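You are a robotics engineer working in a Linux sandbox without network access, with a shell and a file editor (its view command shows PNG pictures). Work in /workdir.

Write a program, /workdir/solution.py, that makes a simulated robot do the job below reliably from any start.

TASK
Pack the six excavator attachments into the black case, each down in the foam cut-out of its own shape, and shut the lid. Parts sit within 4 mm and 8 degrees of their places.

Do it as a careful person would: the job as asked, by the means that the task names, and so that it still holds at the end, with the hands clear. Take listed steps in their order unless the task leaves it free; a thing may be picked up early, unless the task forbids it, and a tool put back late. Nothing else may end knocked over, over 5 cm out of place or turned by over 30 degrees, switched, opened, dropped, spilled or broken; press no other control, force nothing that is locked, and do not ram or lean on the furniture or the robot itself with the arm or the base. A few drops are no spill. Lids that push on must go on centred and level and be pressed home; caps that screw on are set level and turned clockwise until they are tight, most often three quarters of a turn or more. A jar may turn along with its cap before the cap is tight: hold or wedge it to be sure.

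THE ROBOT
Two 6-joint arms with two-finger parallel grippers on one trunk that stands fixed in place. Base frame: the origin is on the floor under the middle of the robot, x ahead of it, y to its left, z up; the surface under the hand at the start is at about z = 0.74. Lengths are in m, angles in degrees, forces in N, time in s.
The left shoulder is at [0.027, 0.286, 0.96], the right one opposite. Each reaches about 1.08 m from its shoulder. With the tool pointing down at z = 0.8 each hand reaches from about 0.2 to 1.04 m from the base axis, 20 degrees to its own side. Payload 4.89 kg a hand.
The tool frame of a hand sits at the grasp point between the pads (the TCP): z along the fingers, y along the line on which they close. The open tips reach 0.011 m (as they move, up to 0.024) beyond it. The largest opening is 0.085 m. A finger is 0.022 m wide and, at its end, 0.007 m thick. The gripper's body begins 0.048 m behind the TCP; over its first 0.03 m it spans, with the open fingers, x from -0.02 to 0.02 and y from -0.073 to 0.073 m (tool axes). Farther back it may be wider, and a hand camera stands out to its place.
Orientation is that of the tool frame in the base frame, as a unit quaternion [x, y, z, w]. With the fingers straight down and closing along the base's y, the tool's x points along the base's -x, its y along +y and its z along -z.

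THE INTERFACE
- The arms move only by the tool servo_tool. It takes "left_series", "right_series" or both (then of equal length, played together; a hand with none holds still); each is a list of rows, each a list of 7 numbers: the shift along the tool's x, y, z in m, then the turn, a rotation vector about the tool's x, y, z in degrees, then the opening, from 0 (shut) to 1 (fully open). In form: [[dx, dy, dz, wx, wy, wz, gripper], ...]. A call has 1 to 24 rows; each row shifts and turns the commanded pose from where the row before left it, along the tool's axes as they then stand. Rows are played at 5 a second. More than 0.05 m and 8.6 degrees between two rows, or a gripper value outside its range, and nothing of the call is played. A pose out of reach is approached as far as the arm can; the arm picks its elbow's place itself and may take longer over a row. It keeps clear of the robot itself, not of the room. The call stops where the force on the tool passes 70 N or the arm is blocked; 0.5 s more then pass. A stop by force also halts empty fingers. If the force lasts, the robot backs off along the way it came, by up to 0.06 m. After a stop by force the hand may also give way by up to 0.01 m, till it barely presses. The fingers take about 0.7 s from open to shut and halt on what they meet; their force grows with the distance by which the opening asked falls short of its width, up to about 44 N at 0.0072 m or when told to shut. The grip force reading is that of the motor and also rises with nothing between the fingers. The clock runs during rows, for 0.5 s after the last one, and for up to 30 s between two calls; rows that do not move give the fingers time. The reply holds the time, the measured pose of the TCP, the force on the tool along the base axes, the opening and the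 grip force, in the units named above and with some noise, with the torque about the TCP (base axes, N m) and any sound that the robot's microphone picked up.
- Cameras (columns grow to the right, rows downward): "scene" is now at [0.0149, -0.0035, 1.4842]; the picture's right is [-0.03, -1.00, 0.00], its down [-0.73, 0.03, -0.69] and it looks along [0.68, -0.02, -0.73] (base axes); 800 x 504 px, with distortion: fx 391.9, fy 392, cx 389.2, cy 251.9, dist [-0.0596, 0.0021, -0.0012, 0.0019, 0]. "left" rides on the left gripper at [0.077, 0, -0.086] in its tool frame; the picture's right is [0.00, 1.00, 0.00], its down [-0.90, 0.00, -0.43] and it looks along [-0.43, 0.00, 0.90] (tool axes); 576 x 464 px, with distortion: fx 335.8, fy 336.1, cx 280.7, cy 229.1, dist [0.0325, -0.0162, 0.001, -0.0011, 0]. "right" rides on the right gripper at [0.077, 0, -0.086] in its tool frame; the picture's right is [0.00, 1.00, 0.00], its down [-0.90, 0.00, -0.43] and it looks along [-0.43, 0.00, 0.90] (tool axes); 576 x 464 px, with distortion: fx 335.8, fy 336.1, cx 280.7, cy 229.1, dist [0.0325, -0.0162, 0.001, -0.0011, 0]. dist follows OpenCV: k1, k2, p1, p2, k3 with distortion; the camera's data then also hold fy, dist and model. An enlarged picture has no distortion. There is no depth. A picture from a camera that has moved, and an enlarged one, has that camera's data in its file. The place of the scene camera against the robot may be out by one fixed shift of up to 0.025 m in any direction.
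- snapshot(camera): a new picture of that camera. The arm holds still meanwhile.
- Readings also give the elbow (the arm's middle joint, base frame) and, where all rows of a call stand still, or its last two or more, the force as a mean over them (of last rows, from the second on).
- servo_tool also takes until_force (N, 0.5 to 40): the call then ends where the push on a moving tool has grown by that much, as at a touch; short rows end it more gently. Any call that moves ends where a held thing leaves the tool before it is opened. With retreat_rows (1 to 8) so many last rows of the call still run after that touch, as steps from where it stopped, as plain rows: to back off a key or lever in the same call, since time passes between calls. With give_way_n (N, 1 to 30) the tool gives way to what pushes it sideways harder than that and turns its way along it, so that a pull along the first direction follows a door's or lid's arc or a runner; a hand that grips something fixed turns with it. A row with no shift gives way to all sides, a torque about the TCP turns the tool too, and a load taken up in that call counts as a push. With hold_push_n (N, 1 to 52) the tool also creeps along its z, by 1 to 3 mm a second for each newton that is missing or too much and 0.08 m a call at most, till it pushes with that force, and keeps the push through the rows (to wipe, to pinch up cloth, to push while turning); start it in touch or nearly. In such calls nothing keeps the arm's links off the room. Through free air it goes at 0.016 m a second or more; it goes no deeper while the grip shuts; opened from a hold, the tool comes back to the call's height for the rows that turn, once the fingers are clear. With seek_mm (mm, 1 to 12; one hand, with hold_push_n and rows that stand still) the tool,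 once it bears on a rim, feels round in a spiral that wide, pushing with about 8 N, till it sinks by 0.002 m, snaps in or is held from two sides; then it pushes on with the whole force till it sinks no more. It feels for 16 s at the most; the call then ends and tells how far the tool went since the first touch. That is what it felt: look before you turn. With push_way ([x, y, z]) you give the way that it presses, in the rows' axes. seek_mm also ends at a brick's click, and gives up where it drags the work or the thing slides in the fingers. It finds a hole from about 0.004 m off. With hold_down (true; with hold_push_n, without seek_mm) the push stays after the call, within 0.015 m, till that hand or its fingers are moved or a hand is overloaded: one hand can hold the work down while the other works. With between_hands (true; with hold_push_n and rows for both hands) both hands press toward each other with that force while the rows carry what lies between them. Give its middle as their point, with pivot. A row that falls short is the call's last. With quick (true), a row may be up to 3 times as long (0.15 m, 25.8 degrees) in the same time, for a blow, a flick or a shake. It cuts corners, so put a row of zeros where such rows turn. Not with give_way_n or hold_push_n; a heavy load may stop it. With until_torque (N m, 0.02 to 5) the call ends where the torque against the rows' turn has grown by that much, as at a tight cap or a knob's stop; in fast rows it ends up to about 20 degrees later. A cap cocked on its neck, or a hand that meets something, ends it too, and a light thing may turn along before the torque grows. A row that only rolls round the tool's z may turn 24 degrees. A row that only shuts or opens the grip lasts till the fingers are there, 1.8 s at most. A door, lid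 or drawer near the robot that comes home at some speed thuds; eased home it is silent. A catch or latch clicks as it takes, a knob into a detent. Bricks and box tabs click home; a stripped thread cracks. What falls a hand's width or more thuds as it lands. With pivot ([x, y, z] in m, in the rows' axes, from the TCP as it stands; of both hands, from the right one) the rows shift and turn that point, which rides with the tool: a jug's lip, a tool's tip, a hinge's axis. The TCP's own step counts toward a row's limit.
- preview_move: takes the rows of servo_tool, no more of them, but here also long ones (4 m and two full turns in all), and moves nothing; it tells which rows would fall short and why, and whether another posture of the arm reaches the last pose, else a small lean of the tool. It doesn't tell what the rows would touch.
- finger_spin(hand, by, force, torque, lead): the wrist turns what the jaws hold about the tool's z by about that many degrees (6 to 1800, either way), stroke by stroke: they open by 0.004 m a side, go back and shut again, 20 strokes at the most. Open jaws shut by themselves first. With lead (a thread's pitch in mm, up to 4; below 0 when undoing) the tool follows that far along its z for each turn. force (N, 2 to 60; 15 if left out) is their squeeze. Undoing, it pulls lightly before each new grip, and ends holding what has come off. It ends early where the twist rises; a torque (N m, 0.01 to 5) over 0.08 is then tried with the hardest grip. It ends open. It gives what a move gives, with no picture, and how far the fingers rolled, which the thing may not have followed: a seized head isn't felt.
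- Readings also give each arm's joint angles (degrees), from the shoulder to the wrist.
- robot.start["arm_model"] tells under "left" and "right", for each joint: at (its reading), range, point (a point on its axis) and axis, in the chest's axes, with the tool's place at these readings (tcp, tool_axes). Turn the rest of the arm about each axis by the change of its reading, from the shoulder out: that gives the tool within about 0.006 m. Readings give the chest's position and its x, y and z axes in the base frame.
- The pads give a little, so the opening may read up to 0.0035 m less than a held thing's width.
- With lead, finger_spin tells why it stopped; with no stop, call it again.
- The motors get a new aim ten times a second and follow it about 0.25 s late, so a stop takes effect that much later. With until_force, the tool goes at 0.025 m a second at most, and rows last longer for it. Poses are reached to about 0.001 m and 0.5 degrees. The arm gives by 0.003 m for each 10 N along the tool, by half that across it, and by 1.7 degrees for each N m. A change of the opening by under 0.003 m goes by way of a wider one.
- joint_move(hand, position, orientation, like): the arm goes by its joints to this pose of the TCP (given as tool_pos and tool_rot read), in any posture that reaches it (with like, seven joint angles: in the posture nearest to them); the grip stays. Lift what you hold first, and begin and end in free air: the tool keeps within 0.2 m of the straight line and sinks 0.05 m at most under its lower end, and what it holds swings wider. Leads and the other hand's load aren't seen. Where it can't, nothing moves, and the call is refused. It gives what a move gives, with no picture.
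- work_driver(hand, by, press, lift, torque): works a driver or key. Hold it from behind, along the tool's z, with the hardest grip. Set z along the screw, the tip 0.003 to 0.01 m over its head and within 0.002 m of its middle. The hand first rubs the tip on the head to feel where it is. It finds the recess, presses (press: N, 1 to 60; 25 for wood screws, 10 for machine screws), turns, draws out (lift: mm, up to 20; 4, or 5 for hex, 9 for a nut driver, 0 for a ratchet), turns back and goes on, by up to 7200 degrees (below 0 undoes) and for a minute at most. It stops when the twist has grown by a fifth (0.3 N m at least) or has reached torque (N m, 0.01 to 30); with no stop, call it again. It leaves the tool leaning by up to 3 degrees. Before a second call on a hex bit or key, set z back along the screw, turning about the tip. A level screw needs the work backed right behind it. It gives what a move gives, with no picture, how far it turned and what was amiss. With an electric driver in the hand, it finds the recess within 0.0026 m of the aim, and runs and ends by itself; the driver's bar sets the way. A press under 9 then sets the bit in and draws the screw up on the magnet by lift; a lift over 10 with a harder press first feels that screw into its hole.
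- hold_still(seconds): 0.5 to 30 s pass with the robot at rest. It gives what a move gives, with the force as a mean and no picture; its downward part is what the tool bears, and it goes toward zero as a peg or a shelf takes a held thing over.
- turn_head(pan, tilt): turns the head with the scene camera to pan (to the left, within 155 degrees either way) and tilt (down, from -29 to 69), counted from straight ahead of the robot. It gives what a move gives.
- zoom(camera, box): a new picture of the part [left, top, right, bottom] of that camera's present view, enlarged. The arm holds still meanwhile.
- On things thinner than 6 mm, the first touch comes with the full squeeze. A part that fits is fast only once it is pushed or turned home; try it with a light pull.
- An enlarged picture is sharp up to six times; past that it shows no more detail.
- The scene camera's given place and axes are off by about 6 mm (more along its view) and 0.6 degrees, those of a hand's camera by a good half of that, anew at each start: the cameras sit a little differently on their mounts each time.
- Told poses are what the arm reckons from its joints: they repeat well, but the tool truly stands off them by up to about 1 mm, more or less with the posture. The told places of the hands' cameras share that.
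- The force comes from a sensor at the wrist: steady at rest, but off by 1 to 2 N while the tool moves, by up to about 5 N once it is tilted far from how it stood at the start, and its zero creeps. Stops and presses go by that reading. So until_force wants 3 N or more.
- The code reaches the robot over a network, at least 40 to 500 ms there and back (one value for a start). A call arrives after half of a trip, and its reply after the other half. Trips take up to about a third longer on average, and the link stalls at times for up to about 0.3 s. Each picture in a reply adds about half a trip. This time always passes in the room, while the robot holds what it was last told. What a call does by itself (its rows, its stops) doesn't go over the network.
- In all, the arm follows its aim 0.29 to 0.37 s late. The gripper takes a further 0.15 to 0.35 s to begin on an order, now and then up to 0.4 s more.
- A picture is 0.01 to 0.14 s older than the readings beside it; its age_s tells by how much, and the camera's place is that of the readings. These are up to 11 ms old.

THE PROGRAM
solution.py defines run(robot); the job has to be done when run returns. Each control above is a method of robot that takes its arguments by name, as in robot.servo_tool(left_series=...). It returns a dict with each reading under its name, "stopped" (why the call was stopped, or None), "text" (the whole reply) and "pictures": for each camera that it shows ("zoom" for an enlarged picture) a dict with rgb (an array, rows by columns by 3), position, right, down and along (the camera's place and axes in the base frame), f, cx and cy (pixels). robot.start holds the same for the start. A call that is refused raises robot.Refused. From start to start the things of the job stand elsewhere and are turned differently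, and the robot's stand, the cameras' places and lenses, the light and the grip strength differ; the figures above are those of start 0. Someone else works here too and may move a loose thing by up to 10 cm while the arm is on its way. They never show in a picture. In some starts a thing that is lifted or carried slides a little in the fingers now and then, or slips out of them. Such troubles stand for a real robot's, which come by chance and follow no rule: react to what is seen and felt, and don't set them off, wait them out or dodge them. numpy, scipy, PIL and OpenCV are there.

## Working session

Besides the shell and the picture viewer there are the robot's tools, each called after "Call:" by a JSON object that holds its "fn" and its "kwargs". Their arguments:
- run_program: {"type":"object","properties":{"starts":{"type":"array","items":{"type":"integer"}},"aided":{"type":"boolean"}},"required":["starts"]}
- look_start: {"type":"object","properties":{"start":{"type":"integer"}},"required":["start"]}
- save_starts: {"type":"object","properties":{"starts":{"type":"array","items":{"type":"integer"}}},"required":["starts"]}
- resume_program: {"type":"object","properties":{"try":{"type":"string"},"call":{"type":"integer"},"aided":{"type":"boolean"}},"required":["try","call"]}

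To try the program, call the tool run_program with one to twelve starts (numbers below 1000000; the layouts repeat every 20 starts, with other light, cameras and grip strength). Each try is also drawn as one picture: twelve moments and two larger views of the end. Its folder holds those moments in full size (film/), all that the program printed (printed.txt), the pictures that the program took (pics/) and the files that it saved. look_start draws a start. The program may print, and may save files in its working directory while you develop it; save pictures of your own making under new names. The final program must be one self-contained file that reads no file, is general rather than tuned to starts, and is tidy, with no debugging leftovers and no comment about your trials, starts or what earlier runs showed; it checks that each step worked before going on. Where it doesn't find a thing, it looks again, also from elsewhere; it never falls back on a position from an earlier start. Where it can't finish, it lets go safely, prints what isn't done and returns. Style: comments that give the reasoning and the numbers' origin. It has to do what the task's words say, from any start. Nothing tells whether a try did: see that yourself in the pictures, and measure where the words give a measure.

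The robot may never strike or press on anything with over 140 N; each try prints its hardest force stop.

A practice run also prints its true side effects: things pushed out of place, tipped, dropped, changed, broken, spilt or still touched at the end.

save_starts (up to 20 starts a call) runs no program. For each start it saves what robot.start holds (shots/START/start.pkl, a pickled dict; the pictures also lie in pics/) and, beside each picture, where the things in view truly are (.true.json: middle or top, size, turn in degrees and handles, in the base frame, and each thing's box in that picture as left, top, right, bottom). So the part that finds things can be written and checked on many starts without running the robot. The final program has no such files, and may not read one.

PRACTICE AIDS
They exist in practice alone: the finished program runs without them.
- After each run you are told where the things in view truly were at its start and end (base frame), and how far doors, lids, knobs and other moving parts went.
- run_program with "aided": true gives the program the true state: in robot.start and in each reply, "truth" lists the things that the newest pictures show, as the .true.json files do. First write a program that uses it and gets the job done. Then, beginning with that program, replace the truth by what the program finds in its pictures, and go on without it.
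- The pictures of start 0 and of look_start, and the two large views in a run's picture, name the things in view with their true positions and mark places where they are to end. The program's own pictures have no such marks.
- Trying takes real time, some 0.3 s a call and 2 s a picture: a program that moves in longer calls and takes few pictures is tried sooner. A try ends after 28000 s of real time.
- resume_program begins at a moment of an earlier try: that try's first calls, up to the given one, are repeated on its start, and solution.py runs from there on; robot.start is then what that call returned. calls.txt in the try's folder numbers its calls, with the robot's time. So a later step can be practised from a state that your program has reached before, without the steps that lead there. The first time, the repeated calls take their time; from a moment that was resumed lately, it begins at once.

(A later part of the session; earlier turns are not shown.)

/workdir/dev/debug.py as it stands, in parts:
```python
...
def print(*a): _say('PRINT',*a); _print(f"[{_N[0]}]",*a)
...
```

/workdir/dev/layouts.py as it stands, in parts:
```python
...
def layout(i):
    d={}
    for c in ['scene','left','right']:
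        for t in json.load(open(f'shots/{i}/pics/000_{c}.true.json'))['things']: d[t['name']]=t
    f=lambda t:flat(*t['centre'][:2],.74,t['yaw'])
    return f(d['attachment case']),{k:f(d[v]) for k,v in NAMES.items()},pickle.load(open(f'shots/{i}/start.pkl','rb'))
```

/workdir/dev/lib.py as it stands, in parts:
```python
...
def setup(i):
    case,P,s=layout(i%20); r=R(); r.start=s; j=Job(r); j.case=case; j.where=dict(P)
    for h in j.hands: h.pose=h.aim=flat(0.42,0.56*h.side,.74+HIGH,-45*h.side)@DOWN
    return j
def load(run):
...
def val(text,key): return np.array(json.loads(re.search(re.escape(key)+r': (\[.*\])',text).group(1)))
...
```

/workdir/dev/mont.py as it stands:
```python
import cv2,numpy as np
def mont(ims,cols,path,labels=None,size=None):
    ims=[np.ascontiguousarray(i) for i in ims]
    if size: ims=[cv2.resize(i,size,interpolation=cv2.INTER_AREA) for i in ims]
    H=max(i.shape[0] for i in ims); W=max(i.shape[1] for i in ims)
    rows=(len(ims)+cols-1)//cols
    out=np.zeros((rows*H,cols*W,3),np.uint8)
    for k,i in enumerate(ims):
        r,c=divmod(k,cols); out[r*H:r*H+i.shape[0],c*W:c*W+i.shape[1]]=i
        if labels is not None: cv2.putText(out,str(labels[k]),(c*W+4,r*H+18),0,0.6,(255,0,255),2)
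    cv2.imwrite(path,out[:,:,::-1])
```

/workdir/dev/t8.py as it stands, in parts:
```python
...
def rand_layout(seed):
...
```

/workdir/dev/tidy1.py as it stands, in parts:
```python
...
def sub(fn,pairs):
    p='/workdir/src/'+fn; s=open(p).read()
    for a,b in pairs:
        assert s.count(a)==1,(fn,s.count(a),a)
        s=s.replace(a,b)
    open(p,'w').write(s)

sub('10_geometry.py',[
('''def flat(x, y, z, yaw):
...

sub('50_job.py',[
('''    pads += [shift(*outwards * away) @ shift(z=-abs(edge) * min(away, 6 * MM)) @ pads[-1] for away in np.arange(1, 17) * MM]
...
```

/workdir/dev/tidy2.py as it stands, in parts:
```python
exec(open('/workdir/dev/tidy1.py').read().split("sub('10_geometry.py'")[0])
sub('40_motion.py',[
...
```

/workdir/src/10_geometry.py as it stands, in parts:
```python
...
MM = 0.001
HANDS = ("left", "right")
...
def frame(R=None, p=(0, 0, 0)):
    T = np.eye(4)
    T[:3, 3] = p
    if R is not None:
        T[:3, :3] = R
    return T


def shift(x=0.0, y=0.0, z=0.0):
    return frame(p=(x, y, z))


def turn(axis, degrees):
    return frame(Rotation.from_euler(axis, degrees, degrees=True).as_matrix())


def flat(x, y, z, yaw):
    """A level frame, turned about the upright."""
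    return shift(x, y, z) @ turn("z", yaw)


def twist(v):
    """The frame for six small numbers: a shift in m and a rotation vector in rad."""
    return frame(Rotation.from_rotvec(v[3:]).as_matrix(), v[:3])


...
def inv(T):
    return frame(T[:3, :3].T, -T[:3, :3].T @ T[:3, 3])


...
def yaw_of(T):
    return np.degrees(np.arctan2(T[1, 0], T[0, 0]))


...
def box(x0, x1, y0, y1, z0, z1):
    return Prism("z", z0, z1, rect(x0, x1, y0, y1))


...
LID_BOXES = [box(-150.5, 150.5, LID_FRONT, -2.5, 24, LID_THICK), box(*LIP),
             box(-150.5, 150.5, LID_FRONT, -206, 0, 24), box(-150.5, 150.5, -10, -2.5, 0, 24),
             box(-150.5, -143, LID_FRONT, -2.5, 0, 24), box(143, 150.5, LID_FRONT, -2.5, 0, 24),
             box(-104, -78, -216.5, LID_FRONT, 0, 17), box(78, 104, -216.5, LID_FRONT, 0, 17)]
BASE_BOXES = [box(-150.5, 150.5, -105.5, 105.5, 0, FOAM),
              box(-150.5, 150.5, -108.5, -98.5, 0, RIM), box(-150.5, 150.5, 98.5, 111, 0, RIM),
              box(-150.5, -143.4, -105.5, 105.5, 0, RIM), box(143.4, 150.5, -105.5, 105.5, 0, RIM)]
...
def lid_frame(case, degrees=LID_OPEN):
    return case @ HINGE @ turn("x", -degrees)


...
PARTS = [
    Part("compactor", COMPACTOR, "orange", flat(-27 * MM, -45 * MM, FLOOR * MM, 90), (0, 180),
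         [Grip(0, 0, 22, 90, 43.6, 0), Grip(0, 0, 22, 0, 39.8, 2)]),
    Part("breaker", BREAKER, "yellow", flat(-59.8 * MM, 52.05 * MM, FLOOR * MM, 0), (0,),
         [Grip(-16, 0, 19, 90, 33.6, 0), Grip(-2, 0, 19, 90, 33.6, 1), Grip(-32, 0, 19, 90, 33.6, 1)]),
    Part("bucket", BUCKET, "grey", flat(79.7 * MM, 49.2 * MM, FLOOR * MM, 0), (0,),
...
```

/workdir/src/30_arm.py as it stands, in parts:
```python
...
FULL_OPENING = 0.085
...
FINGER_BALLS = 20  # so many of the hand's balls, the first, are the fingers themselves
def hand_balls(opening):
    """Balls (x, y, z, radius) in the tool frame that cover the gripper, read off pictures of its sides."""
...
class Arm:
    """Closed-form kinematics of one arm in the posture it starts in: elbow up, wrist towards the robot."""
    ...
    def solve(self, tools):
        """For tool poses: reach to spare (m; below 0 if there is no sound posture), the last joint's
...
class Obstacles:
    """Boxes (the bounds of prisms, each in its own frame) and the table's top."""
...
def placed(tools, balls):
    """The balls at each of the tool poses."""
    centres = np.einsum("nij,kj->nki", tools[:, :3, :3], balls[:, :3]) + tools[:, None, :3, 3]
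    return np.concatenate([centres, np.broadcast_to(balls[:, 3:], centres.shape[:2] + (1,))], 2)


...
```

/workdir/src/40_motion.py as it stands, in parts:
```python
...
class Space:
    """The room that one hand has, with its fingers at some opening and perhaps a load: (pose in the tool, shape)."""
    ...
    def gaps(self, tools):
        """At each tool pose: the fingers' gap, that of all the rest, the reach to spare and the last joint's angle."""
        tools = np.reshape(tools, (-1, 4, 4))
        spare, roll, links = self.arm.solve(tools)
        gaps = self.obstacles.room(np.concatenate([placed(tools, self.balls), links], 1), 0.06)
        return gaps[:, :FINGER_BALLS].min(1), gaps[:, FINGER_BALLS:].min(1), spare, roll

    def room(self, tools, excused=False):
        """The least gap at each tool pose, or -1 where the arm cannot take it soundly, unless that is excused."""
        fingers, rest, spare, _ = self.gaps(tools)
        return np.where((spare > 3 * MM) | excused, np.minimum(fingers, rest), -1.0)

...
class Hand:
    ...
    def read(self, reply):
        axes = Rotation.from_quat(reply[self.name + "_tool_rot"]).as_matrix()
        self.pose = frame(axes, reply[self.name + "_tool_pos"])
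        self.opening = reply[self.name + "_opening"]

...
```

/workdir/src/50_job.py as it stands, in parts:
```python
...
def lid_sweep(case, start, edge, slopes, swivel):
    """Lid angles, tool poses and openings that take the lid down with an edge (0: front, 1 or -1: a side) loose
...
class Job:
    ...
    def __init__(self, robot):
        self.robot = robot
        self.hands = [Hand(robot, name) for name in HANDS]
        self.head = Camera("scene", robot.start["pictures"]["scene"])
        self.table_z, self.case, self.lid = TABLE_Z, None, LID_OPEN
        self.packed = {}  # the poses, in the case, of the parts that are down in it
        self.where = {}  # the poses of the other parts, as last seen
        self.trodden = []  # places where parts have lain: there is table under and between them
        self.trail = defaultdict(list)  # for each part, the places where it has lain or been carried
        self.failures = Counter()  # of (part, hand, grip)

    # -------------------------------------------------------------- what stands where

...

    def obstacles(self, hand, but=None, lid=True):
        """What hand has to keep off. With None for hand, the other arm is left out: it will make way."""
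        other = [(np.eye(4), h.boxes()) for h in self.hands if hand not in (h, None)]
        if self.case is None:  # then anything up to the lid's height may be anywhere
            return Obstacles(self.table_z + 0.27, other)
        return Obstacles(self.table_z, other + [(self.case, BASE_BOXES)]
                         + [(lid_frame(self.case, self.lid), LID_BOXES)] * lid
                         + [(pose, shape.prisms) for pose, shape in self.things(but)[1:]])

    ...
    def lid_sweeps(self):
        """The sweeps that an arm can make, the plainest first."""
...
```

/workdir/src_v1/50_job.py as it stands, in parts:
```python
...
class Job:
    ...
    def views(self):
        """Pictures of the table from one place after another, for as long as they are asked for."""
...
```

```bash
cd /workdir && ls shots | tr '\n' ' '; ls shots/0 shots/0/pics; cat dev/layouts.py; python3 - <<'EOF'
import json,glob
mine={'breaker attachment','trench bucket','ripper attachment','plate compactor','lifting magnet','quick coupler','attachment case','attachment case lid'}
for i in range(20):
    T={}
    for f in glob.glob(f'/workdir/shots/{i}/**/*.true.json',recursive=True)+glob.glob(f'/workdir/shots/{i+100}/**/*.true.json',recursive=True):
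        d=json.load(open(f)); d=d if isinstance(d,list) else d.get('things',d)
        for t in d:
            if isinstance(t,dict) and 'name' in t: T[t['name']]=t
    ys=[t['centre'][1] for n,t in T.items() if n in mine and 'centre' in t]
    print(i, 'case',T['attachment case']['centre'][:2], 'y',min(ys),max(ys), [(n[:14],t.get('centre'),t.get('size')) for n,t in T.items() if n not in mine][:4])
EOF
```

```text
0 1 10 100 101 102 103 104 105 106 107 108 109 11 110 111 112 113 114 115 116 117 118 119 12 13 14 15 16 17 18 19 2 3 4 5 6 7 8 9 shots/0:
pics
start.pkl

shots/0/pics:
000_left.json
000_left.png
000_left.true.json
000_right.json
000_right.png
000_right.true.json
000_scene.json
000_scene.png
000_scene.true.json
import json,pickle
NAMES={'breaker':'breaker attachment','bucket':'trench bucket','ripper':'ripper attachment','compactor':'plate compactor','magnet':'lifting magnet','coupler':'quick coupler'}
def layout(i):
    d={}
    for c in ['scene','left','right']:
        for t in json.load(open(f'shots/{i}/pics/000_{c}.true.json'))['things']: d[t['name']]=t
    f=lambda t:flat(*t['centre'][:2],.74,t['yaw'])
    return f(d['attachment case']),{k:f(d[v]) for k,v in NAMES.items()},pickle.load(open(f'shots/{i}/start.pkl','rb'))
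0 case [0.805, -0.058] y -0.376 0.28 []
1 case [0.825, -0.111] y -0.471 0.172 []
2 case [0.761, -0.056] y -0.402 0.332 [('cross screwdri', [0.76, 0.564, 0.841], [0.032, 0.028, 0.19])]
3 case [0.655, 0.03] y -0.335 0.488 [('cross screwdri', [0.66, 0.664, 0.841], [0.032, 0.028, 0.19])]
4 case [0.758, -0.147] y -0.472 0.186 []
5 case [0.786, 0.117] y -0.332 0.441 [('cross screwdri', [0.76, 0.664, 0.841], [0.032, 0.028, 0.19]), ('blue elbow', [0.565, 0.664, 0.766], [0.012, 0.021, 0.028]), ('electric cross', [0.759, 0.748, 0.899], [0.042, 0.042, 0.134]), ('relief valve', [0.57, 0.706, 0.767], [0.023, 0.023, 0.028])]
6 case [0.699, -0.109] y -0.484 0.346 []
7 case [0.729, -0.063] y -0.431 0.347 []
8 case [0.72, 0.071] y -0.292 0.466 [('cross screwdri', [0.76, 0.664, 0.841], [0.032, 0.028, 0.19])]
9 case [0.699, 0.153] y -0.256 0.506 [('cross screwdri', [0.76, 0.714, 0.841], [0.032, 0.028, 0.19]), ('blue elbow', [0.565, 0.714, 0.766], [0.012, 0.021, 0.028]), ('relief valve', [0.57, 0.756, 0.767], [0.023, 0.023, 0.028]), ('electric cross', [0.759, 0.798, 0.899], [0.042, 0.042, 0.134])]
10 case [0.767, 0.104] y -0.269 0.409 [('cross screwdri', [0.76, 0.614, 0.841], [0.032, 0.028, 0.19]), ('blue elbow', [0.565, 0.614, 0.766], [0.012, 0.021, 0.028])]
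11 case [0.717, 0.081] y -0.208 0.442 []
12 case [0.741, 0.119] y -0.284 0.397 [('cross screwdri', [0.81, 0.714, 0.841], [0.032, 0.028, 0.19])]
13 case [0.705, -0.038] y -0.394 0.409 []
14 case [0.673, 0.03] y -0.359 0.379 []
15 case [0.677, 0.066] y -0.322 0.275 [('cross screwdri', [0.81, 0.664, 0.841], [0.032, 0.028, 0.19])]
16 case [0.698, -0.05] y -0.424 0.424 [('cross screwdri', [0.81, 0.564, 0.841], [0.032, 0.028, 0.19]), ('blue elbow', [0.615, 0.564, 0.766], [0.012, 0.021, 0.028])]
17 case [0.698, 0.05] y -0.335 0.449 [('cross screwdri', [0.81, 0.664, 0.841], [0.032, 0.028, 0.19]), ('blue elbow', [0.615, 0.664, 0.766], [0.012, 0.021, 0.028]), ('electric cross', [0.809, 0.748, 0.899], [0.042, 0.042, 0.134]), ('way bar (green', [0.804, 0.748, 0.848], None)]
18 case [0.642, -0.082] y -0.456 0.257 []
19 case [0.639, 0.0] y -0.366 0.309 [('cross screwdri', [0.66, 0.614, 0.841], [0.032, 0.028, 0.19])]
```

View /workdir/runs/025_start3/film.png

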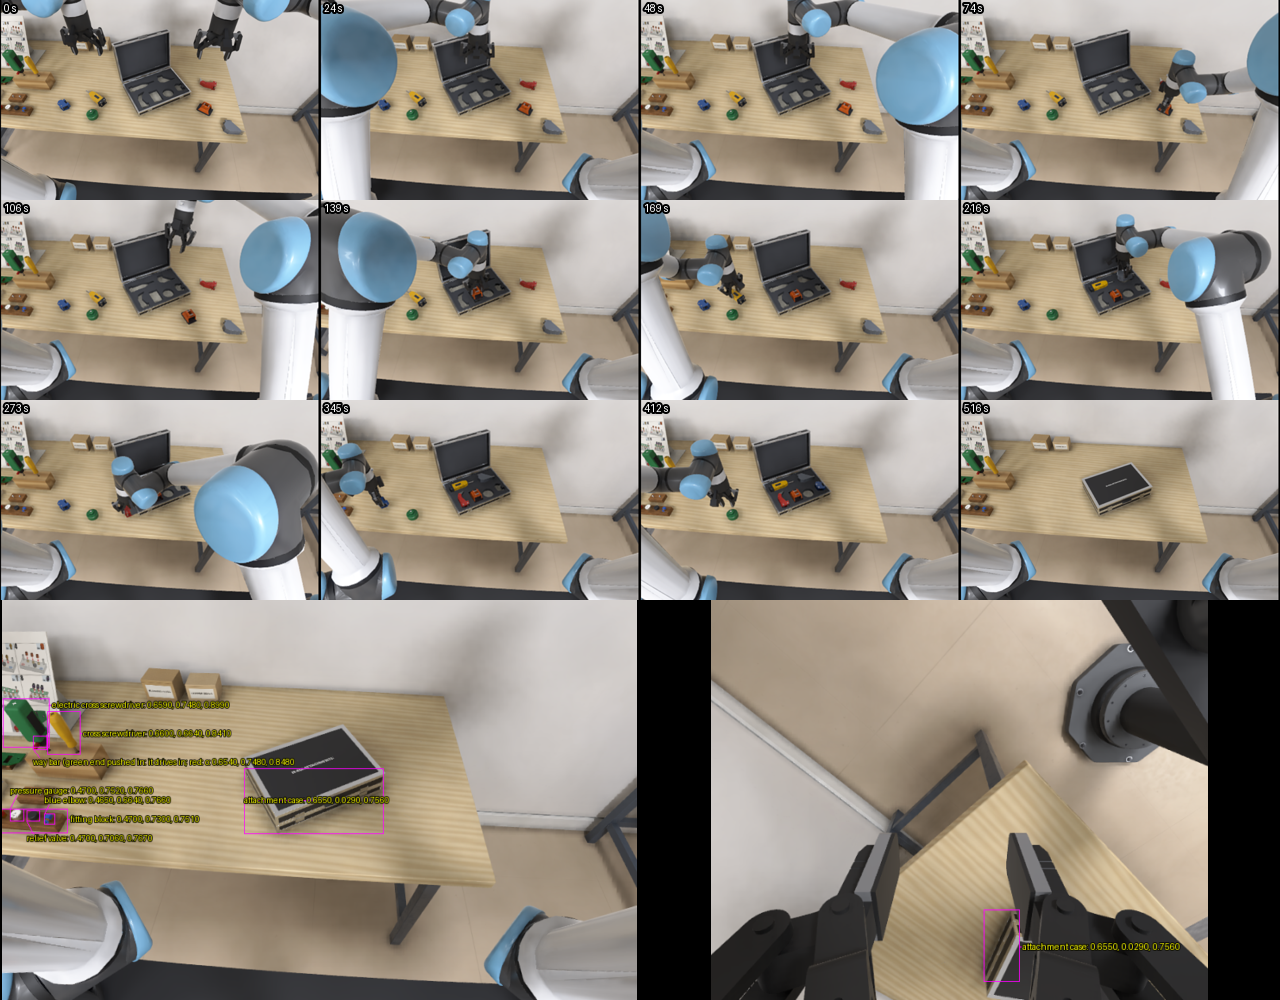

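```bash
cd /workdir && cat > dev/d4.py <<'EOF'
exec(open('dev/lib.py').read())
import os
def clutter(i):
    T={}
    for f in glob.glob(f'shots/{i}/pics/*.true.json')+glob.glob(f'shots/{i+100}/pics/*.true.json'):
        for t in json.load(open(f))['things']: T[t['name']]=t
    t=T.get('cross screwdriver'); return t and t['centre']
for run in sorted(glob.glob('runs/02[1-5]_*')):
    st=int(run.split('start')[1]); case,P,s=layout(st%20)
    d=pickle.load(open(run+'/views.pkl','rb')); ymax=max(p[1,3] for p in P.values()); ymin=min(p[1,3] for p in P.values())
    arms={h:Arm(s['arm_model'][h],np.array(s['chest position'])) for h in HANDS}
    B=[]
    for _,n,k,text in d['log']:
        h='left' if 'left_series' in k else 'right'
        T=frame(Rotation.from_quat(val(text,h+'_tool_rot')).as_matrix(),val(text,h+'_tool_pos'))
        tools=[T]
        if 'stopped in row' not in text:
            for r in k[h+'_series'][::-1]:
                T=T@inv(twist(np.r_[r[:3],np.radians(r[3:6])])); tools.append(T)
        tools=np.array(tools); B.append(np.concatenate([placed(tools,hand_balls(0.06)),arms[h].solve(tools)[2]],1).reshape(-1,4))
    B=np.vstack(B); low=B[(B[:,2]-B[:,3]<0.98)&(B[:,0]>0.38)]; vlow=B[(B[:,2]-B[:,3]<0.81)&(B[:,0]>0.38)]
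    c=clutter(st%20); gap=None
    if c:
        ob=Obstacles(0,[(shift(c[0],c[1],.74),[box(-20,20,-20,20,0,200),box(-25,25,60,110,0,230),box(-35,35,-60,130,0,60),box(-215,-160,-25,110,0,42)])]); gap=round(ob.room(B,0.3).min()*1000)
    print(run[5:],'parts y',round(ymin,2),round(ymax,2),'low reach +',round(((low[:,1]+low[:,3]).max()-ymax)*1000),'vlow',round(((vlow[:,1]+vlow[:,3]).max()-ymax)*1000),'-',round((ymin-(low[:,1]-low[:,3]).min())*1000),'max x',round((low[:,0]+low[:,3]).max(),2),'clutter',c and round(c[1]-ymax,2),'gap',gap)
EOF
python3 dev/d4.py
```

```text
021_start200 parts y -0.38 0.28 low reach + 218 vlow 38 - 187 max x 1.0 clutter None gap None
021_start201 parts y -0.47 0.17 low reach + 104 vlow 52 - 178 max x 1.01 clutter None gap None
021_start203 parts y -0.34 0.49 low reach + 100 vlow 41 - 164 max x 0.84 clutter 0.18 gap 97
021_start204 parts y -0.47 0.19 low reach + 178 vlow 44 - 117 max x 0.93 clutter None gap None
021_start205 parts y -0.33 0.44 low reach + 180 vlow 62 - 196 max x 0.99 clutter 0.22 gap 104
021_start206 parts y -0.48 0.35 low reach + 197 vlow 24 - 167 max x 0.96 clutter None gap None
022_start209 parts y -0.26 0.51 low reach + 158 vlow 50 - 209 max x 0.89 clutter 0.21 gap 103
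022_start210 parts y -0.27 0.41 low reach + 219 vlow 26 - 291 max x 0.91 clutter 0.2 gap 83
022_start212 parts y -0.28 0.4 low reach + 185 vlow 35 - 204 max x 0.95 clutter 0.32 gap 176
022_start213 parts y -0.39 0.41 low reach + 175 vlow 44 - 184 max x 0.9 clutter None gap None
022_start214 parts y -0.36 0.38 low reach + 185 vlow 55 - 225 max x 0.88 clutter None gap None
022_start221 parts y -0.47 0.17 low reach + 266 vlow 97 - 179 max x 0.99 clutter None gap None
023_start202 parts y -0.4 0.33 low reach + 185 vlow 44 - 153 max x 0.96 clutter 0.23 gap 144
023_start207 parts y -0.43 0.35 low reach + 189 vlow 18 - 141 max x 0.9 clutter None gap None
023_start208 parts y -0.29 0.47 low reach + 155 vlow 28 - 187 max x 0.96 clutter 0.2 gap 123
023_start216 parts y -0.42 0.42 low reach + 175 vlow 31 - 176 max x 1.02 clutter 0.14 gap 85
023_start219 parts y -0.37 0.31 low reach + 166 vlow 25 - 183 max x 0.93 clutter 0.3 gap 126
023_start241 parts y -0.47 0.17 low reach + 267 vlow 77 - 177 max x 0.99 clutter None gap None
024_start1 parts y -0.47 0.17 low reach + 266 vlow 78 - 336 max x 1.0 clutter None gap None
024_start19 parts y -0.37 0.31 low reach + 220 vlow 37 - 182 max x 1.02 clutter 0.3 gap 91
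024_start4 parts y -0.47 0.19 low reach + 164 vlow 40 - 115 max x 0.93 clutter None gap None
024_start7 parts y -0.43 0.35 low reach + 187 vlow 16 - 141 max x 0.85 clutter None gap None
025_start0 parts y -0.38 0.28 low reach + 218 vlow 35 - 188 max x 0.96 clutter None gap None
025_start3 parts y -0.34 0.49 low reach + 97 vlow 40 - 166 max x 0.84 clutter 0.18 gap 97
```

```bash
cd /workdir && cat dev/mont.py; python3 - <<'EOF'
import cv2,numpy as np
ims=[cv2.resize(cv2.imread(f'/workdir/shots/{i}/pics/000_scene.png'),None,fx=.8,fy=.8,interpolation=cv2.INTER_AREA) for i in (16,9,2,10,17,13)]
h=min(i.shape[0] for i in ims); w=min(i.shape[1] for i in ims); ims=[i[:h,:w] for i in ims]
cv2.imwrite('/workdir/tmp/m.png',np.vstack([np.hstack(ims[k:k+2]) for k in (0,2,4)]))
EOF
```

```text
import cv2,numpy as np
def mont(ims,cols,path,labels=None,size=None):
    ims=[np.ascontiguousarray(i) for i in ims]
    if size: ims=[cv2.resize(i,size,interpolation=cv2.INTER_AREA) for i in ims]
    H=max(i.shape[0] for i in ims); W=max(i.shape[1] for i in ims)
    rows=(len(ims)+cols-1)//cols
    out=np.zeros((rows*H,cols*W,3),np.uint8)
    for k,i in enumerate(ims):
        r,c=divmod(k,cols); out[r*H:r*H+i.shape[0],c*W:c*W+i.shape[1]]=i
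        if labels is not None: cv2.putText(out,str(labels[k]),(c*W+4,r*H+18),0,0.6,(255,0,255),2)
    cv2.imwrite(path,out[:,:,::-1])
```

View /workdir/tmp/m.png

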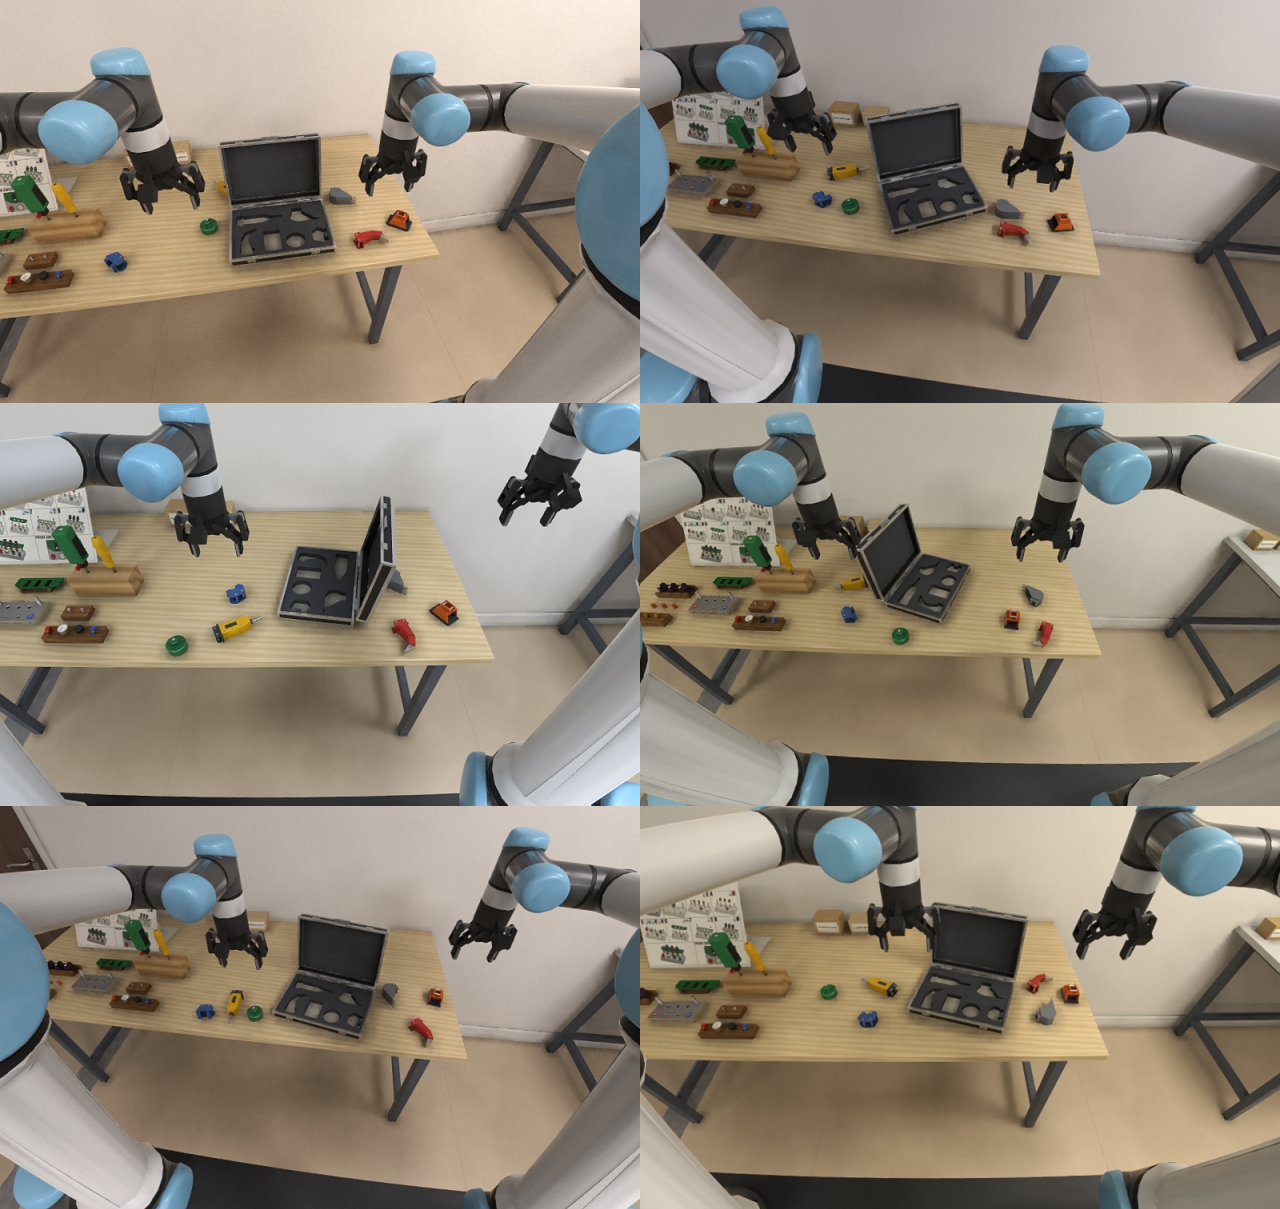

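```bash
cd /workdir && cat > dev/d5.py <<'EOF'
exec(open('dev/lib.py').read())
C={}
for i in range(20):
    for f in glob.glob(f'shots/{i}/pics/*.true.json')+glob.glob(f'shots/{i+100}/pics/*.true.json'):
        for t in json.load(open(f))['things']:
            if t['name']=='cross screwdriver': C[i]=t['centre']
for run in sorted(glob.glob('runs/*')):
    st=int(run.split('start')[1])%20
    if st in C: continue
    try: d=pickle.load(open(run+'/views.pkl','rb'))
    except Exception: continue
    for v in (d['views'] if isinstance(d,dict) else [])[-1:]:
        t=v.get('truth',{}).get('cross screwdriver')
        if t: C[st]=t['centre']
for i in range(20):
    case,P,s=layout(i); ymax=max(p[1,3] for p in P.values()); ymin=min(p[1,3] for p in P.values())
    print(i,'case',np.round(case[:2,3],2),'parts y',ymin,ymax,'x',min(p[0,3] for p in P.values()),max(p[0,3] for p in P.values()),C.get(i), C.get(i) and (round(C[i][1]-ymax,2),round(C[i][1]-case[1,3],2)))
pickle.dump(C,open('tmp/clutter.pkl','wb'))
EOF
python3 dev/d5.py; cat dev/t8.py | sed -n 30,60p; cat dev/b1.py
```

```text
0 case [ 0.8  -0.06] parts y -0.376 0.28 x 0.56 0.799 [0.76, 0.614, 0.841] (np.float64(0.33), np.float64(0.67))
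1 case [ 0.82 -0.11] parts y -0.471 0.172 x 0.615 0.916 [0.81, 0.514, 0.841] (np.float64(0.34), np.float64(0.62))
2 case [ 0.76 -0.06] parts y -0.402 0.331 x 0.532 0.766 [0.76, 0.564, 0.841] (np.float64(0.23), np.float64(0.62))
3 case [0.66 0.03] parts y -0.335 0.488 x 0.451 0.722 [0.66, 0.664, 0.841] (np.float64(0.18), np.float64(0.63))
4 case [ 0.76 -0.15] parts y -0.472 0.186 x 0.491 0.727 [0.71, 0.514, 0.841] (np.float64(0.33), np.float64(0.66))
5 case [0.79 0.12] parts y -0.332 0.441 x 0.57 0.733 [0.76, 0.664, 0.841] (np.float64(0.22), np.float64(0.55))
6 case [ 0.7  -0.11] parts y -0.484 0.346 x 0.639 0.886 [0.81, 0.514, 0.841] (np.float64(0.17), np.float64(0.62))
7 case [ 0.73 -0.06] parts y -0.431 0.347 x 0.556 0.743 [0.76, 0.564, 0.841] (np.float64(0.22), np.float64(0.63))
8 case [0.72 0.07] parts y -0.292 0.466 x 0.55 0.754 [0.76, 0.664, 0.841] (np.float64(0.2), np.float64(0.59))
9 case [0.7  0.15] parts y -0.256 0.506 x 0.59 0.79 [0.76, 0.714, 0.841] (np.float64(0.21), np.float64(0.56))
10 case [0.77 0.1 ] parts y -0.269 0.409 x 0.535 0.767 [0.76, 0.614, 0.841] (np.float64(0.2), np.float64(0.51))
11 case [0.72 0.08] parts y -0.208 0.442 x 0.506 0.788 [0.71, 0.714, 0.841] (np.float64(0.27), np.float64(0.63))
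12 case [0.74 0.12] parts y -0.284 0.397 x 0.595 0.815 [0.81, 0.714, 0.841] (np.float64(0.32), np.float64(0.6))
13 case [ 0.7  -0.04] parts y -0.394 0.409 x 0.615 0.777 [0.76, 0.614, 0.841] (np.float64(0.2), np.float64(0.65))
14 case [0.67 0.03] parts y -0.358 0.379 x 0.574 0.774 None None
15 case [0.68 0.07] parts y -0.322 0.275 x 0.592 0.915 [0.81, 0.664, 0.841] (np.float64(0.39), np.float64(0.6))
16 case [ 0.7  -0.05] parts y -0.424 0.424 x 0.617 0.933 [0.81, 0.564, 0.841] (np.float64(0.14), np.float64(0.61))
17 case [0.7  0.05] parts y -0.335 0.45 x 0.609 0.78 [0.81, 0.664, 0.841] (np.float64(0.21), np.float64(0.61))
18 case [ 0.64 -0.08] parts y -0.456 0.256 x 0.516 0.711 [0.71, 0.514, 0.841] (np.float64(0.26), np.float64(0.6))
19 case [0.64 0.  ] parts y -0.366 0.31 x 0.451 0.66 [0.66, 0.614, 0.841] (np.float64(0.3), np.float64(0.61))
        j.trodden.append(j.where.pop(part.name)[:2,3])
        h.opening=m.width; sp=j.space(h,None,(m.held,part.shape))
        tools=np.array([shift(z=l)@m.place for l in np.arange(0.026,0.08,0.004)]); g=tools[np.argmax(np.minimum(sp.room(tools),0.013))]
        b=sp.route(shift(z=.02)@m.pick,g,0.013)
        if m.relay: j.where[part.name]=m.place@m.held; todo.insert(0,part)
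        else: j.packed[part.name]=part.seat
        h.opening+=LET_GO
        c=j.space(h).route(shift(z=.04)@m.place,h.aim,0.03)
        if m.relay or m.cost>14 or any(q is None for q in(a,b,c)) or m.key[2] not in part.grips:
            out.append(f"{part.name[:4]}{'>R' if m.relay else ''}:{h.name[0]}{part.grips.index(m.key[2]) if m.key[2] in part.grips else 'T'} l{180-tilt_of(m.pick):.0f} c{m.cost:.0f} "+'/'.join('X' if q is None else str(len(q)) for q in(a,b,c)))
    sw=list(itertools.islice(j.lid_sweeps(),1)); rt=sw and j.space(sw[0][0]).route(sw[0][0].aim,sw[0][1][0]@shift(z=-.045),.02)
    print(i,'FAIL' if todo else 'ok',np.round(j.case[:2,3],2),round(yaw_of(j.case)),'|'.join(out),'lid',sw and (sw[0][0].name,None if rt is None else len(rt)),round(time.time()-t0),flush=True)
exec(open('dev/lib.py').read())
np.set_printoptions(precision=2,suppress=True,linewidth=200,floatmode='fixed',sign=' ')
def rests(part):
    A=sides(2000); e=landings(part.shape,-A[:,2,:3]); out=[]
    if part.name=='magnet': e=np.c_[np.hypot(e[:,0],e[:,1]),0*e[:,0],e[:,2]]
    if part.name=='compactor': e=np.c_[np.abs(e[:,:2]),e[:,2]]
    left=np.ones(len(e),bool)
    while left.sum()>5:
        n=((e[left]@e[left].T)>.995).sum(1); d=e[left][n.argmax()]; m=left&(e@d>.99); left&=~m
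        if m.sum()>8: out.append((unit(e[m].mean(0)),m.mean()))
    return out
def lying(part,d,x,y,yaw):
    T=frame(Rotation.align_vectors([(0,0,-1)],[d])[0].as_matrix()); T=turn('z',yaw)@T
    return shift(x,y,.74-carry(T,part.shape.corners)[:,2].min())@T
if __name__=='__main__':
  rng=np.random.default_rng(int(sys.argv[1]))
  for part in ([PART[n] for n in sys.argv[2:]] or PARTS[int(sys.argv[1])%2::2]):
    t=time.time(); G=Turning(part); print(part.name,len(G.grips),round(time.time()-t,1),'s')
    for d,share in rests(part):
        if d[2]<-.99: continue
        for rep in range(2):
            i=rng.integers(20); j=setup(i); j.trodden=[T[:2,3] for T in j.where.values()]; j.where[part.name]=lying(part,d,*j.where[part.name][:2,3],rng.uniform(0,360)); out=''; t=time.time()
            for step in range(5):
                try: m=j.choose(part)
                except Setback as e: out+=' NONE'; break
                T=m.place@m.held; e=landings(part.shape,-T[None,2,:3])[0]; fall=np.degrees(np.arccos(np.clip(-e@T[2,:3],-1,1)))
                out+=f" | {m.hand.name[0]} c{m.cost:.0f} w{m.width*1000:.0f} lean {180-tilt_of(m.pick):.0f}>{180-tilt_of(m.place):.0f} sl {np.degrees(np.arcsin(abs(m.place[2,1]))):.0f} fall {fall:.0f} {e}"
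                if e[2]<-.99: break
                j.failures[m.key]+=.5
                Rr=frame(Rotation.align_vectors([(0,0,-1)],[T[:3,:3]@e])[0].as_matrix()); N=Rr@frame(T[:3,:3]); j.where[part.name]=shift(*T[:2,3],.74-carry(N,part.shape.corners)[:,2].min())@N
            print(f"  {d} {share:.2f} L{i:2d}{out}  {time.time()-t:.0f}s",flush=True)
```

```bash
cd /workdir && cp -r src src_v7 && cat > dev/tidy3.py <<'EOF'
exec(open('/workdir/dev/tidy1.py').read().split("sub('10_geometry.py'")[0])
sub('50_job.py',[
('''        self.failures = Counter()  # of (part, hand, grip)
''','''        self.failures = Counter()  # of (part, hand, grip)
        self.span = (-0.49, 0.49)  # between these y nothing foreign is expected: the arms' own width at least
'''),
('''    def obstacles(self, hand, but=None, lid=True):
''','''    def flanks(self):
        """The table to both sides of the job, as obstacles. Other work stands there, 12 cm or more from the parts;
        the tallest of it are screwdrivers in a stand, 23 cm high and well back from the near edge."""
        for pose in self.where.values():
            self.span = min(self.span[0], pose[1, 3] - 0.12), max(self.span[1], pose[1, 3] + 0.12)
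        return [(shift(0, y, self.table_z), [box(600, 1400, 0, 1000 * np.sign(y), 0, 230)]) for y in self.span]

    def obstacles(self, hand, but=None, lid=True):
'''),
('''        return Obstacles(self.table_z, other + [(self.case, BASE_BOXES)]
''','''        return Obstacles(self.table_z, other + self.flanks() + [(self.case, BASE_BOXES)]
'''),
])
EOF
python3 dev/tidy3.py; export OMP_NUM_THREADS=1 OPENBLAS_NUM_THREADS=1; (python3 dev/t8.py 0 10 > tmp/t8_a.txt 2>&1 &  python3 dev/t8.py 10 20 > tmp/t8_b.txt 2>&1; wait); cat tmp/t8_a.txt tmp/t8_b.txt
```

```text
0 ok [ 0.8  -0.06] 0 magn:r0 l25 c14 3/6/2 lid ('right', 2) 15
1 ok [ 0.82 -0.11] 72 brea>R:l2 l15 c27 2/5/3|coup>R:l0 l0 c15 2/2/2 lid [] 26
2 ok [ 0.76 -0.06] 171 buck>R:r0 l10 c15 2/7/3|ripp>R:r0 l5 c13 2/3/2 lid ('left', 2) 18
3 ok [0.66 0.03] -59  lid ('left', 2) 9
4 ok [ 0.76 -0.15] 12 coup>R:l0 l0 c10 2/2/2 lid ('right', 3) 17
5 ok [0.79 0.12] -80  lid ('left', 2) 9
6 ok [ 0.7  -0.11] -90  lid ('right', 2) 10
7 ok [ 0.73 -0.06] -175 buck>R:r1 l20 c17 2/7/3|ripp>R:r1 l20 c15 2/5/4 lid ('right', 2) 18
8 ok [0.72 0.07] 169 ripp>R:r0 l10 c12 2/5/3 lid ('left', 3) 18
9 ok [0.7  0.15] -64  lid ('left', 2) 10
10 ok [0.77 0.1 ] -20  lid ('left', 2) 14
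11 ok [0.72 0.08] -25  lid ('left', 2) 10
12 ok [0.74 0.12] -92  lid ('left', 2) 10
13 ok [ 0.7  -0.04] -107  lid ('right', 2) 10
14 ok [0.67 0.03] -82  lid ('left', 2) 10
15 ok [0.68 0.07] -91  lid ('left', 2) 12
16 ok [ 0.7  -0.05] -90 brea:l1 l9 c21 2/4/2 lid ('right', 2) 11
17 ok [0.7  0.05] -103  lid ('right', 2) 10
18 ok [ 0.64 -0.08] -7 coup>R:l0 l0 c9 2/4/3 lid ('right', 2) 18
19 ok [0.64 0.  ] 16  lid ('right', 3) 16
```

```bash
cd /workdir && cp src_v7/50_job.py src/50_job.py && cat > dev/tidy3.py <<'EOF'
exec(open('/workdir/dev/tidy1.py').read().split("sub('10_geometry.py'")[0])
sub('50_job.py',[
('''        self.failures = Counter()  # of (part, hand, grip)
''','''        self.failures = Counter()  # of (part, hand, grip)
        self.left_end = 0.49  # of the job's share of the table; the left arm's own width at the least
'''),
('''    def obstacles(self, hand, but=None, lid=True):
''','''    def other_work(self):
        """The table to the left of the job, as an obstacle. Other work stands there, 12 cm or more from the parts;
        the tallest of it are screwdrivers in a stand, 23 cm high and well back from the near edge."""
        self.left_end = max([self.left_end] + [pose[1, 3] + 0.12 for pose in self.where.values()])
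        return shift(0.6, self.left_end, self.table_z), [box(0, 800, 0, 1000, 0, 230)]

    def obstacles(self, hand, but=None, lid=True):
'''),
('''        return Obstacles(self.table_z, other + [(self.case, BASE_BOXES)]
''','''        return Obstacles(self.table_z, other + [self.other_work(), (self.case, BASE_BOXES)]
'''),
])
EOF
python3 dev/tidy3.py; cat > dev/d6.py <<'EOF'
exec(open('dev/t8.py').read().split("if __name__")[0])
for i in range(int(sys.argv[1]),int(sys.argv[2])):
    j=rand_layout(i); j.obstacles(None); j.where={}; j.packed={p.name:p.seat for p in PARTS}; out=[]; le=j.left_end
    for end in (le,2.0):
        j.left_end=end; sw=list(itertools.islice(j.lid_sweeps(),1)); out.append(sw and (sw[0][0].name,np.round(sw[0][1][0][:3,3],2).tolist()))
    if out[0]!=out[1] or not out[0]: print(i,np.round(j.case[:2,3],2),round(yaw_of(j.case)),round(le,2),out,flush=True)
EOF
export OMP_NUM_THREADS=1 OPENBLAS_NUM_THREADS=1; (timeout 550 python3 dev/d6.py 0 150 > tmp/t8_a.txt 2>&1 &  timeout 550 python3 dev/d6.py 150 300 > tmp/t8_b.txt 2>&1; wait); cat tmp/t8_a.txt tmp/t8_b.txt
```

```text
45 [0.75 0.01] 95 0.49 [('right', [0.6, -0.13, 0.94]), ('left', [0.58, 0.12, 0.94])]
61 [0.71 0.09] 62 0.51 [('right', [0.51, 0.04, 0.95]), ('left', [0.63, 0.28, 0.95])]
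109 [0.74 0.11] 90 0.59 [('right', [0.58, -0.02, 0.94]), ('left', [0.58, 0.23, 0.94])]
119 [0.82 0.07] 115 0.51 [[], ('left', [0.62, 0.12, 0.94])]
141 [0.78 0.15] -179 0.52 [('left', [0.64, -0.01, 0.95]), ('left', [0.77, -0.01, 0.98])]
165 [0.73 0.03] 98 0.49 [('right', [0.58, -0.12, 0.94]), ('left', [0.55, 0.13, 0.94])]
197 [0.82 0.09] 108 0.53 [[], ('left', [0.63, 0.16, 0.94])]
217 [0.8  0.07] 83 0.54 [('right', [0.63, -0.03, 0.94]), ('left', [0.66, 0.21, 0.94])]
226 [0.77 0.06] -163 0.49 [('right', [0.68, -0.13, 0.95]), ('left', [0.81, -0.1, 0.98])]
255 [ 0.79 -0.  ] 100 0.49 [('right', [0.66, -0.15, 0.94]), ('left', [0.61, 0.09, 0.94])]
275 [0.82 0.09] -169 0.49 [('right', [0.7, -0.09, 0.95]), ('left', [0.84, -0.07, 0.98])]
291 [ 0.68 -0.  ] 88 0.49 [[], []]
```

```bash
cd /workdir && cat > dev/tidy4.py <<'EOF'
exec(open('/workdir/dev/tidy1.py').read().split("sub('10_geometry.py'")[0])
sub('50_job.py',[
('''        """The table to the left of the job, as an obstacle. Other work stands there, 12 cm or more from the parts;
        the tallest of it are screwdrivers in a stand, 23 cm high and well back from the near edge."""
        self.left_end = max([self.left_end] + [pose[1, 3] + 0.12 for pose in self.where.values()])
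''','''        """The table to the left of the job, as an obstacle. Other work stands there, half a metre from the case and
        12 cm or more from the parts; its tallest things, screwdrivers in a stand, are 23 cm high and well back."""
        self.left_end = max(self.left_end, self.case[1, 3] + 0.49, *(pose[1, 3] + 0.12 for pose in self.where.values()))
'''),
])
EOF
python3 dev/tidy4.py; export OMP_NUM_THREADS=1 OPENBLAS_NUM_THREADS=1; python3 dev/d6.py 119 120; python3 dev/d6.py 197 198; cat > dev/d7.py <<'EOF'
exec(open('dev/lib.py').read())
j=setup(0); j.where={}; j.packed={p.name:p.seat for p in PARTS}
for x in (.63,.66,.69,.73,.78,.83):
    row=''
    for y in (-.12,-.06,-.03,0,.03,.06,.12):
        for yaw in range(int(sys.argv[1]),int(sys.argv[2]),15):
            j.case=flat(x,y,.74,yaw); j.left_end=.49
            sw=next(j.lid_sweeps(),None); row+=sw[0].name[0] if sw else '.'
        row+=' '
    print(x,row,flush=True)
EOF
(timeout 560 python3 dev/d7.py 45 91 > tmp/t8_a.txt 2>&1 &  timeout 560 python3 dev/d7.py 105 151 > tmp/t8_b.txt 2>&1; wait); cat tmp/t8_a.txt tmp/t8_b.txt
```

```text
119 [0.82 0.07] 115 0.56 [('left', [0.62, 0.12, 0.95]), ('left', [0.62, 0.12, 0.94])]
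0.63 rrrr rrrr rrrr rrr. rrrl rrrl rrll 
0.66 rrrr rrrl rrr. rrr. rrl. rrlr rrll 
0.69 rrrl rrll rr.l rr.. rrrr rrrr rllr 
0.73 rrll rrll rllr rlrr rlrr rlrr rllr 
0.78 rrll rrll rrlr rrrr rrrr rrrr rrrr 
0.83 rrrl rrrl rrrr rrrr rrrr rrrr rrrr 
0.63 rllr llll llll llll llll llll llll 
0.66 rllr rlll rlll llll llll llll llll 
0.69 llll llll llll .lll .lll rlll llll 
0.73 llll llll llll .lll rlll rlll rlll 
0.78 llll llll llll .lll rlll rlll rlll 
0.83 llll llll llll .lll rlll .lll llll 
```

```bash
cd /workdir && cat > dev/d8.py <<'EOF'
exec(open('dev/lib.py').read())
j=setup(0); j.where={}; j.packed={p.name:p.seat for p in PARTS}
def test(kind):
    obstacles, lid = j.obstacles(None, lid=False), Obstacles(-1.0, [(np.eye(4), LID_BOXES)])
    angles, sweep, openings = lid_sweep(j.case, j.lid, *kind)
    if openings[-1] > FULL_OPENING: return False
    to_lid = np.array([inv(lid_frame(j.case, angle)) for angle in angles])
    for hand, flip in itertools.product(j.hands, (0, 180)):
        tools = sweep @ turn("z", flip)
        path = np.r_[[tools[0] @ shift(z=-0.045)], tools]
        if hand.arm.solve(path)[0].min()<=0.01: continue
        fingers, rest, spare, roll = Space(hand.arm, obstacles, openings[-1]).gaps(path)
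        if spare.min() > 0.01 and rest.min() > 9 * MM and fingers.min() > -3 * MM:
            bodies = [np.r_[placed(T @ tool[None], hand_balls(opening)[FINGER_BALLS:])[0], placed(T[None], links)[0]] for T, tool, opening, links in zip(to_lid, tools, openings, hand.arm.solve(tools)[2])]
            if lid.room(np.array(bodies)).min() > 0: return True
    return False
holes=[(.63,0,90),(.66,-.03,90),(.66,0,90),(.66,.03,90),(.69,-.03,75),(.69,0,75),(.69,0,90),(.69,0,105),(.69,.03,105),(.73,0,105),(.78,0,105),(.83,0,105),(.83,.06,105),(.68,0,88)]
kinds=[(0,(f,m,l),s) for l in (55,) for f,m in ((0,0),(-35,0),(20,20),(-50,-20),(40,40)) for s in (0,40,-40,55,-55,70,-70)]
kinds+=[(e,(f,m,l),-e*s) for l in (45,58) for f,m in ((0,0),(20,20),(32,32),(41,41),(-15,0),(10,30),(45,20)) for s in (0,30,48,65,75) for e in (1,-1)]
kinds=kinds[int(sys.argv[1])::2]
for k in kinds:
    row=''
    for x,y,yaw in holes:
        j.case=flat(x,y,.74,yaw); j.left_end=.49; row+='#' if test(k) else '.'
    if '#' in row: print(row,k,flush=True)
EOF
export OMP_NUM_THREADS=1 OPENBLAS_NUM_THREADS=1; (timeout 560 python3 dev/d8.py 0 > tmp/t8_a.txt 2>&1 &  timeout 560 python3 dev/d8.py 1 > tmp/t8_b.txt 2>&1; wait); cat tmp/t8_a.txt tmp/t8_b.txt
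```

```text
(no output)
```

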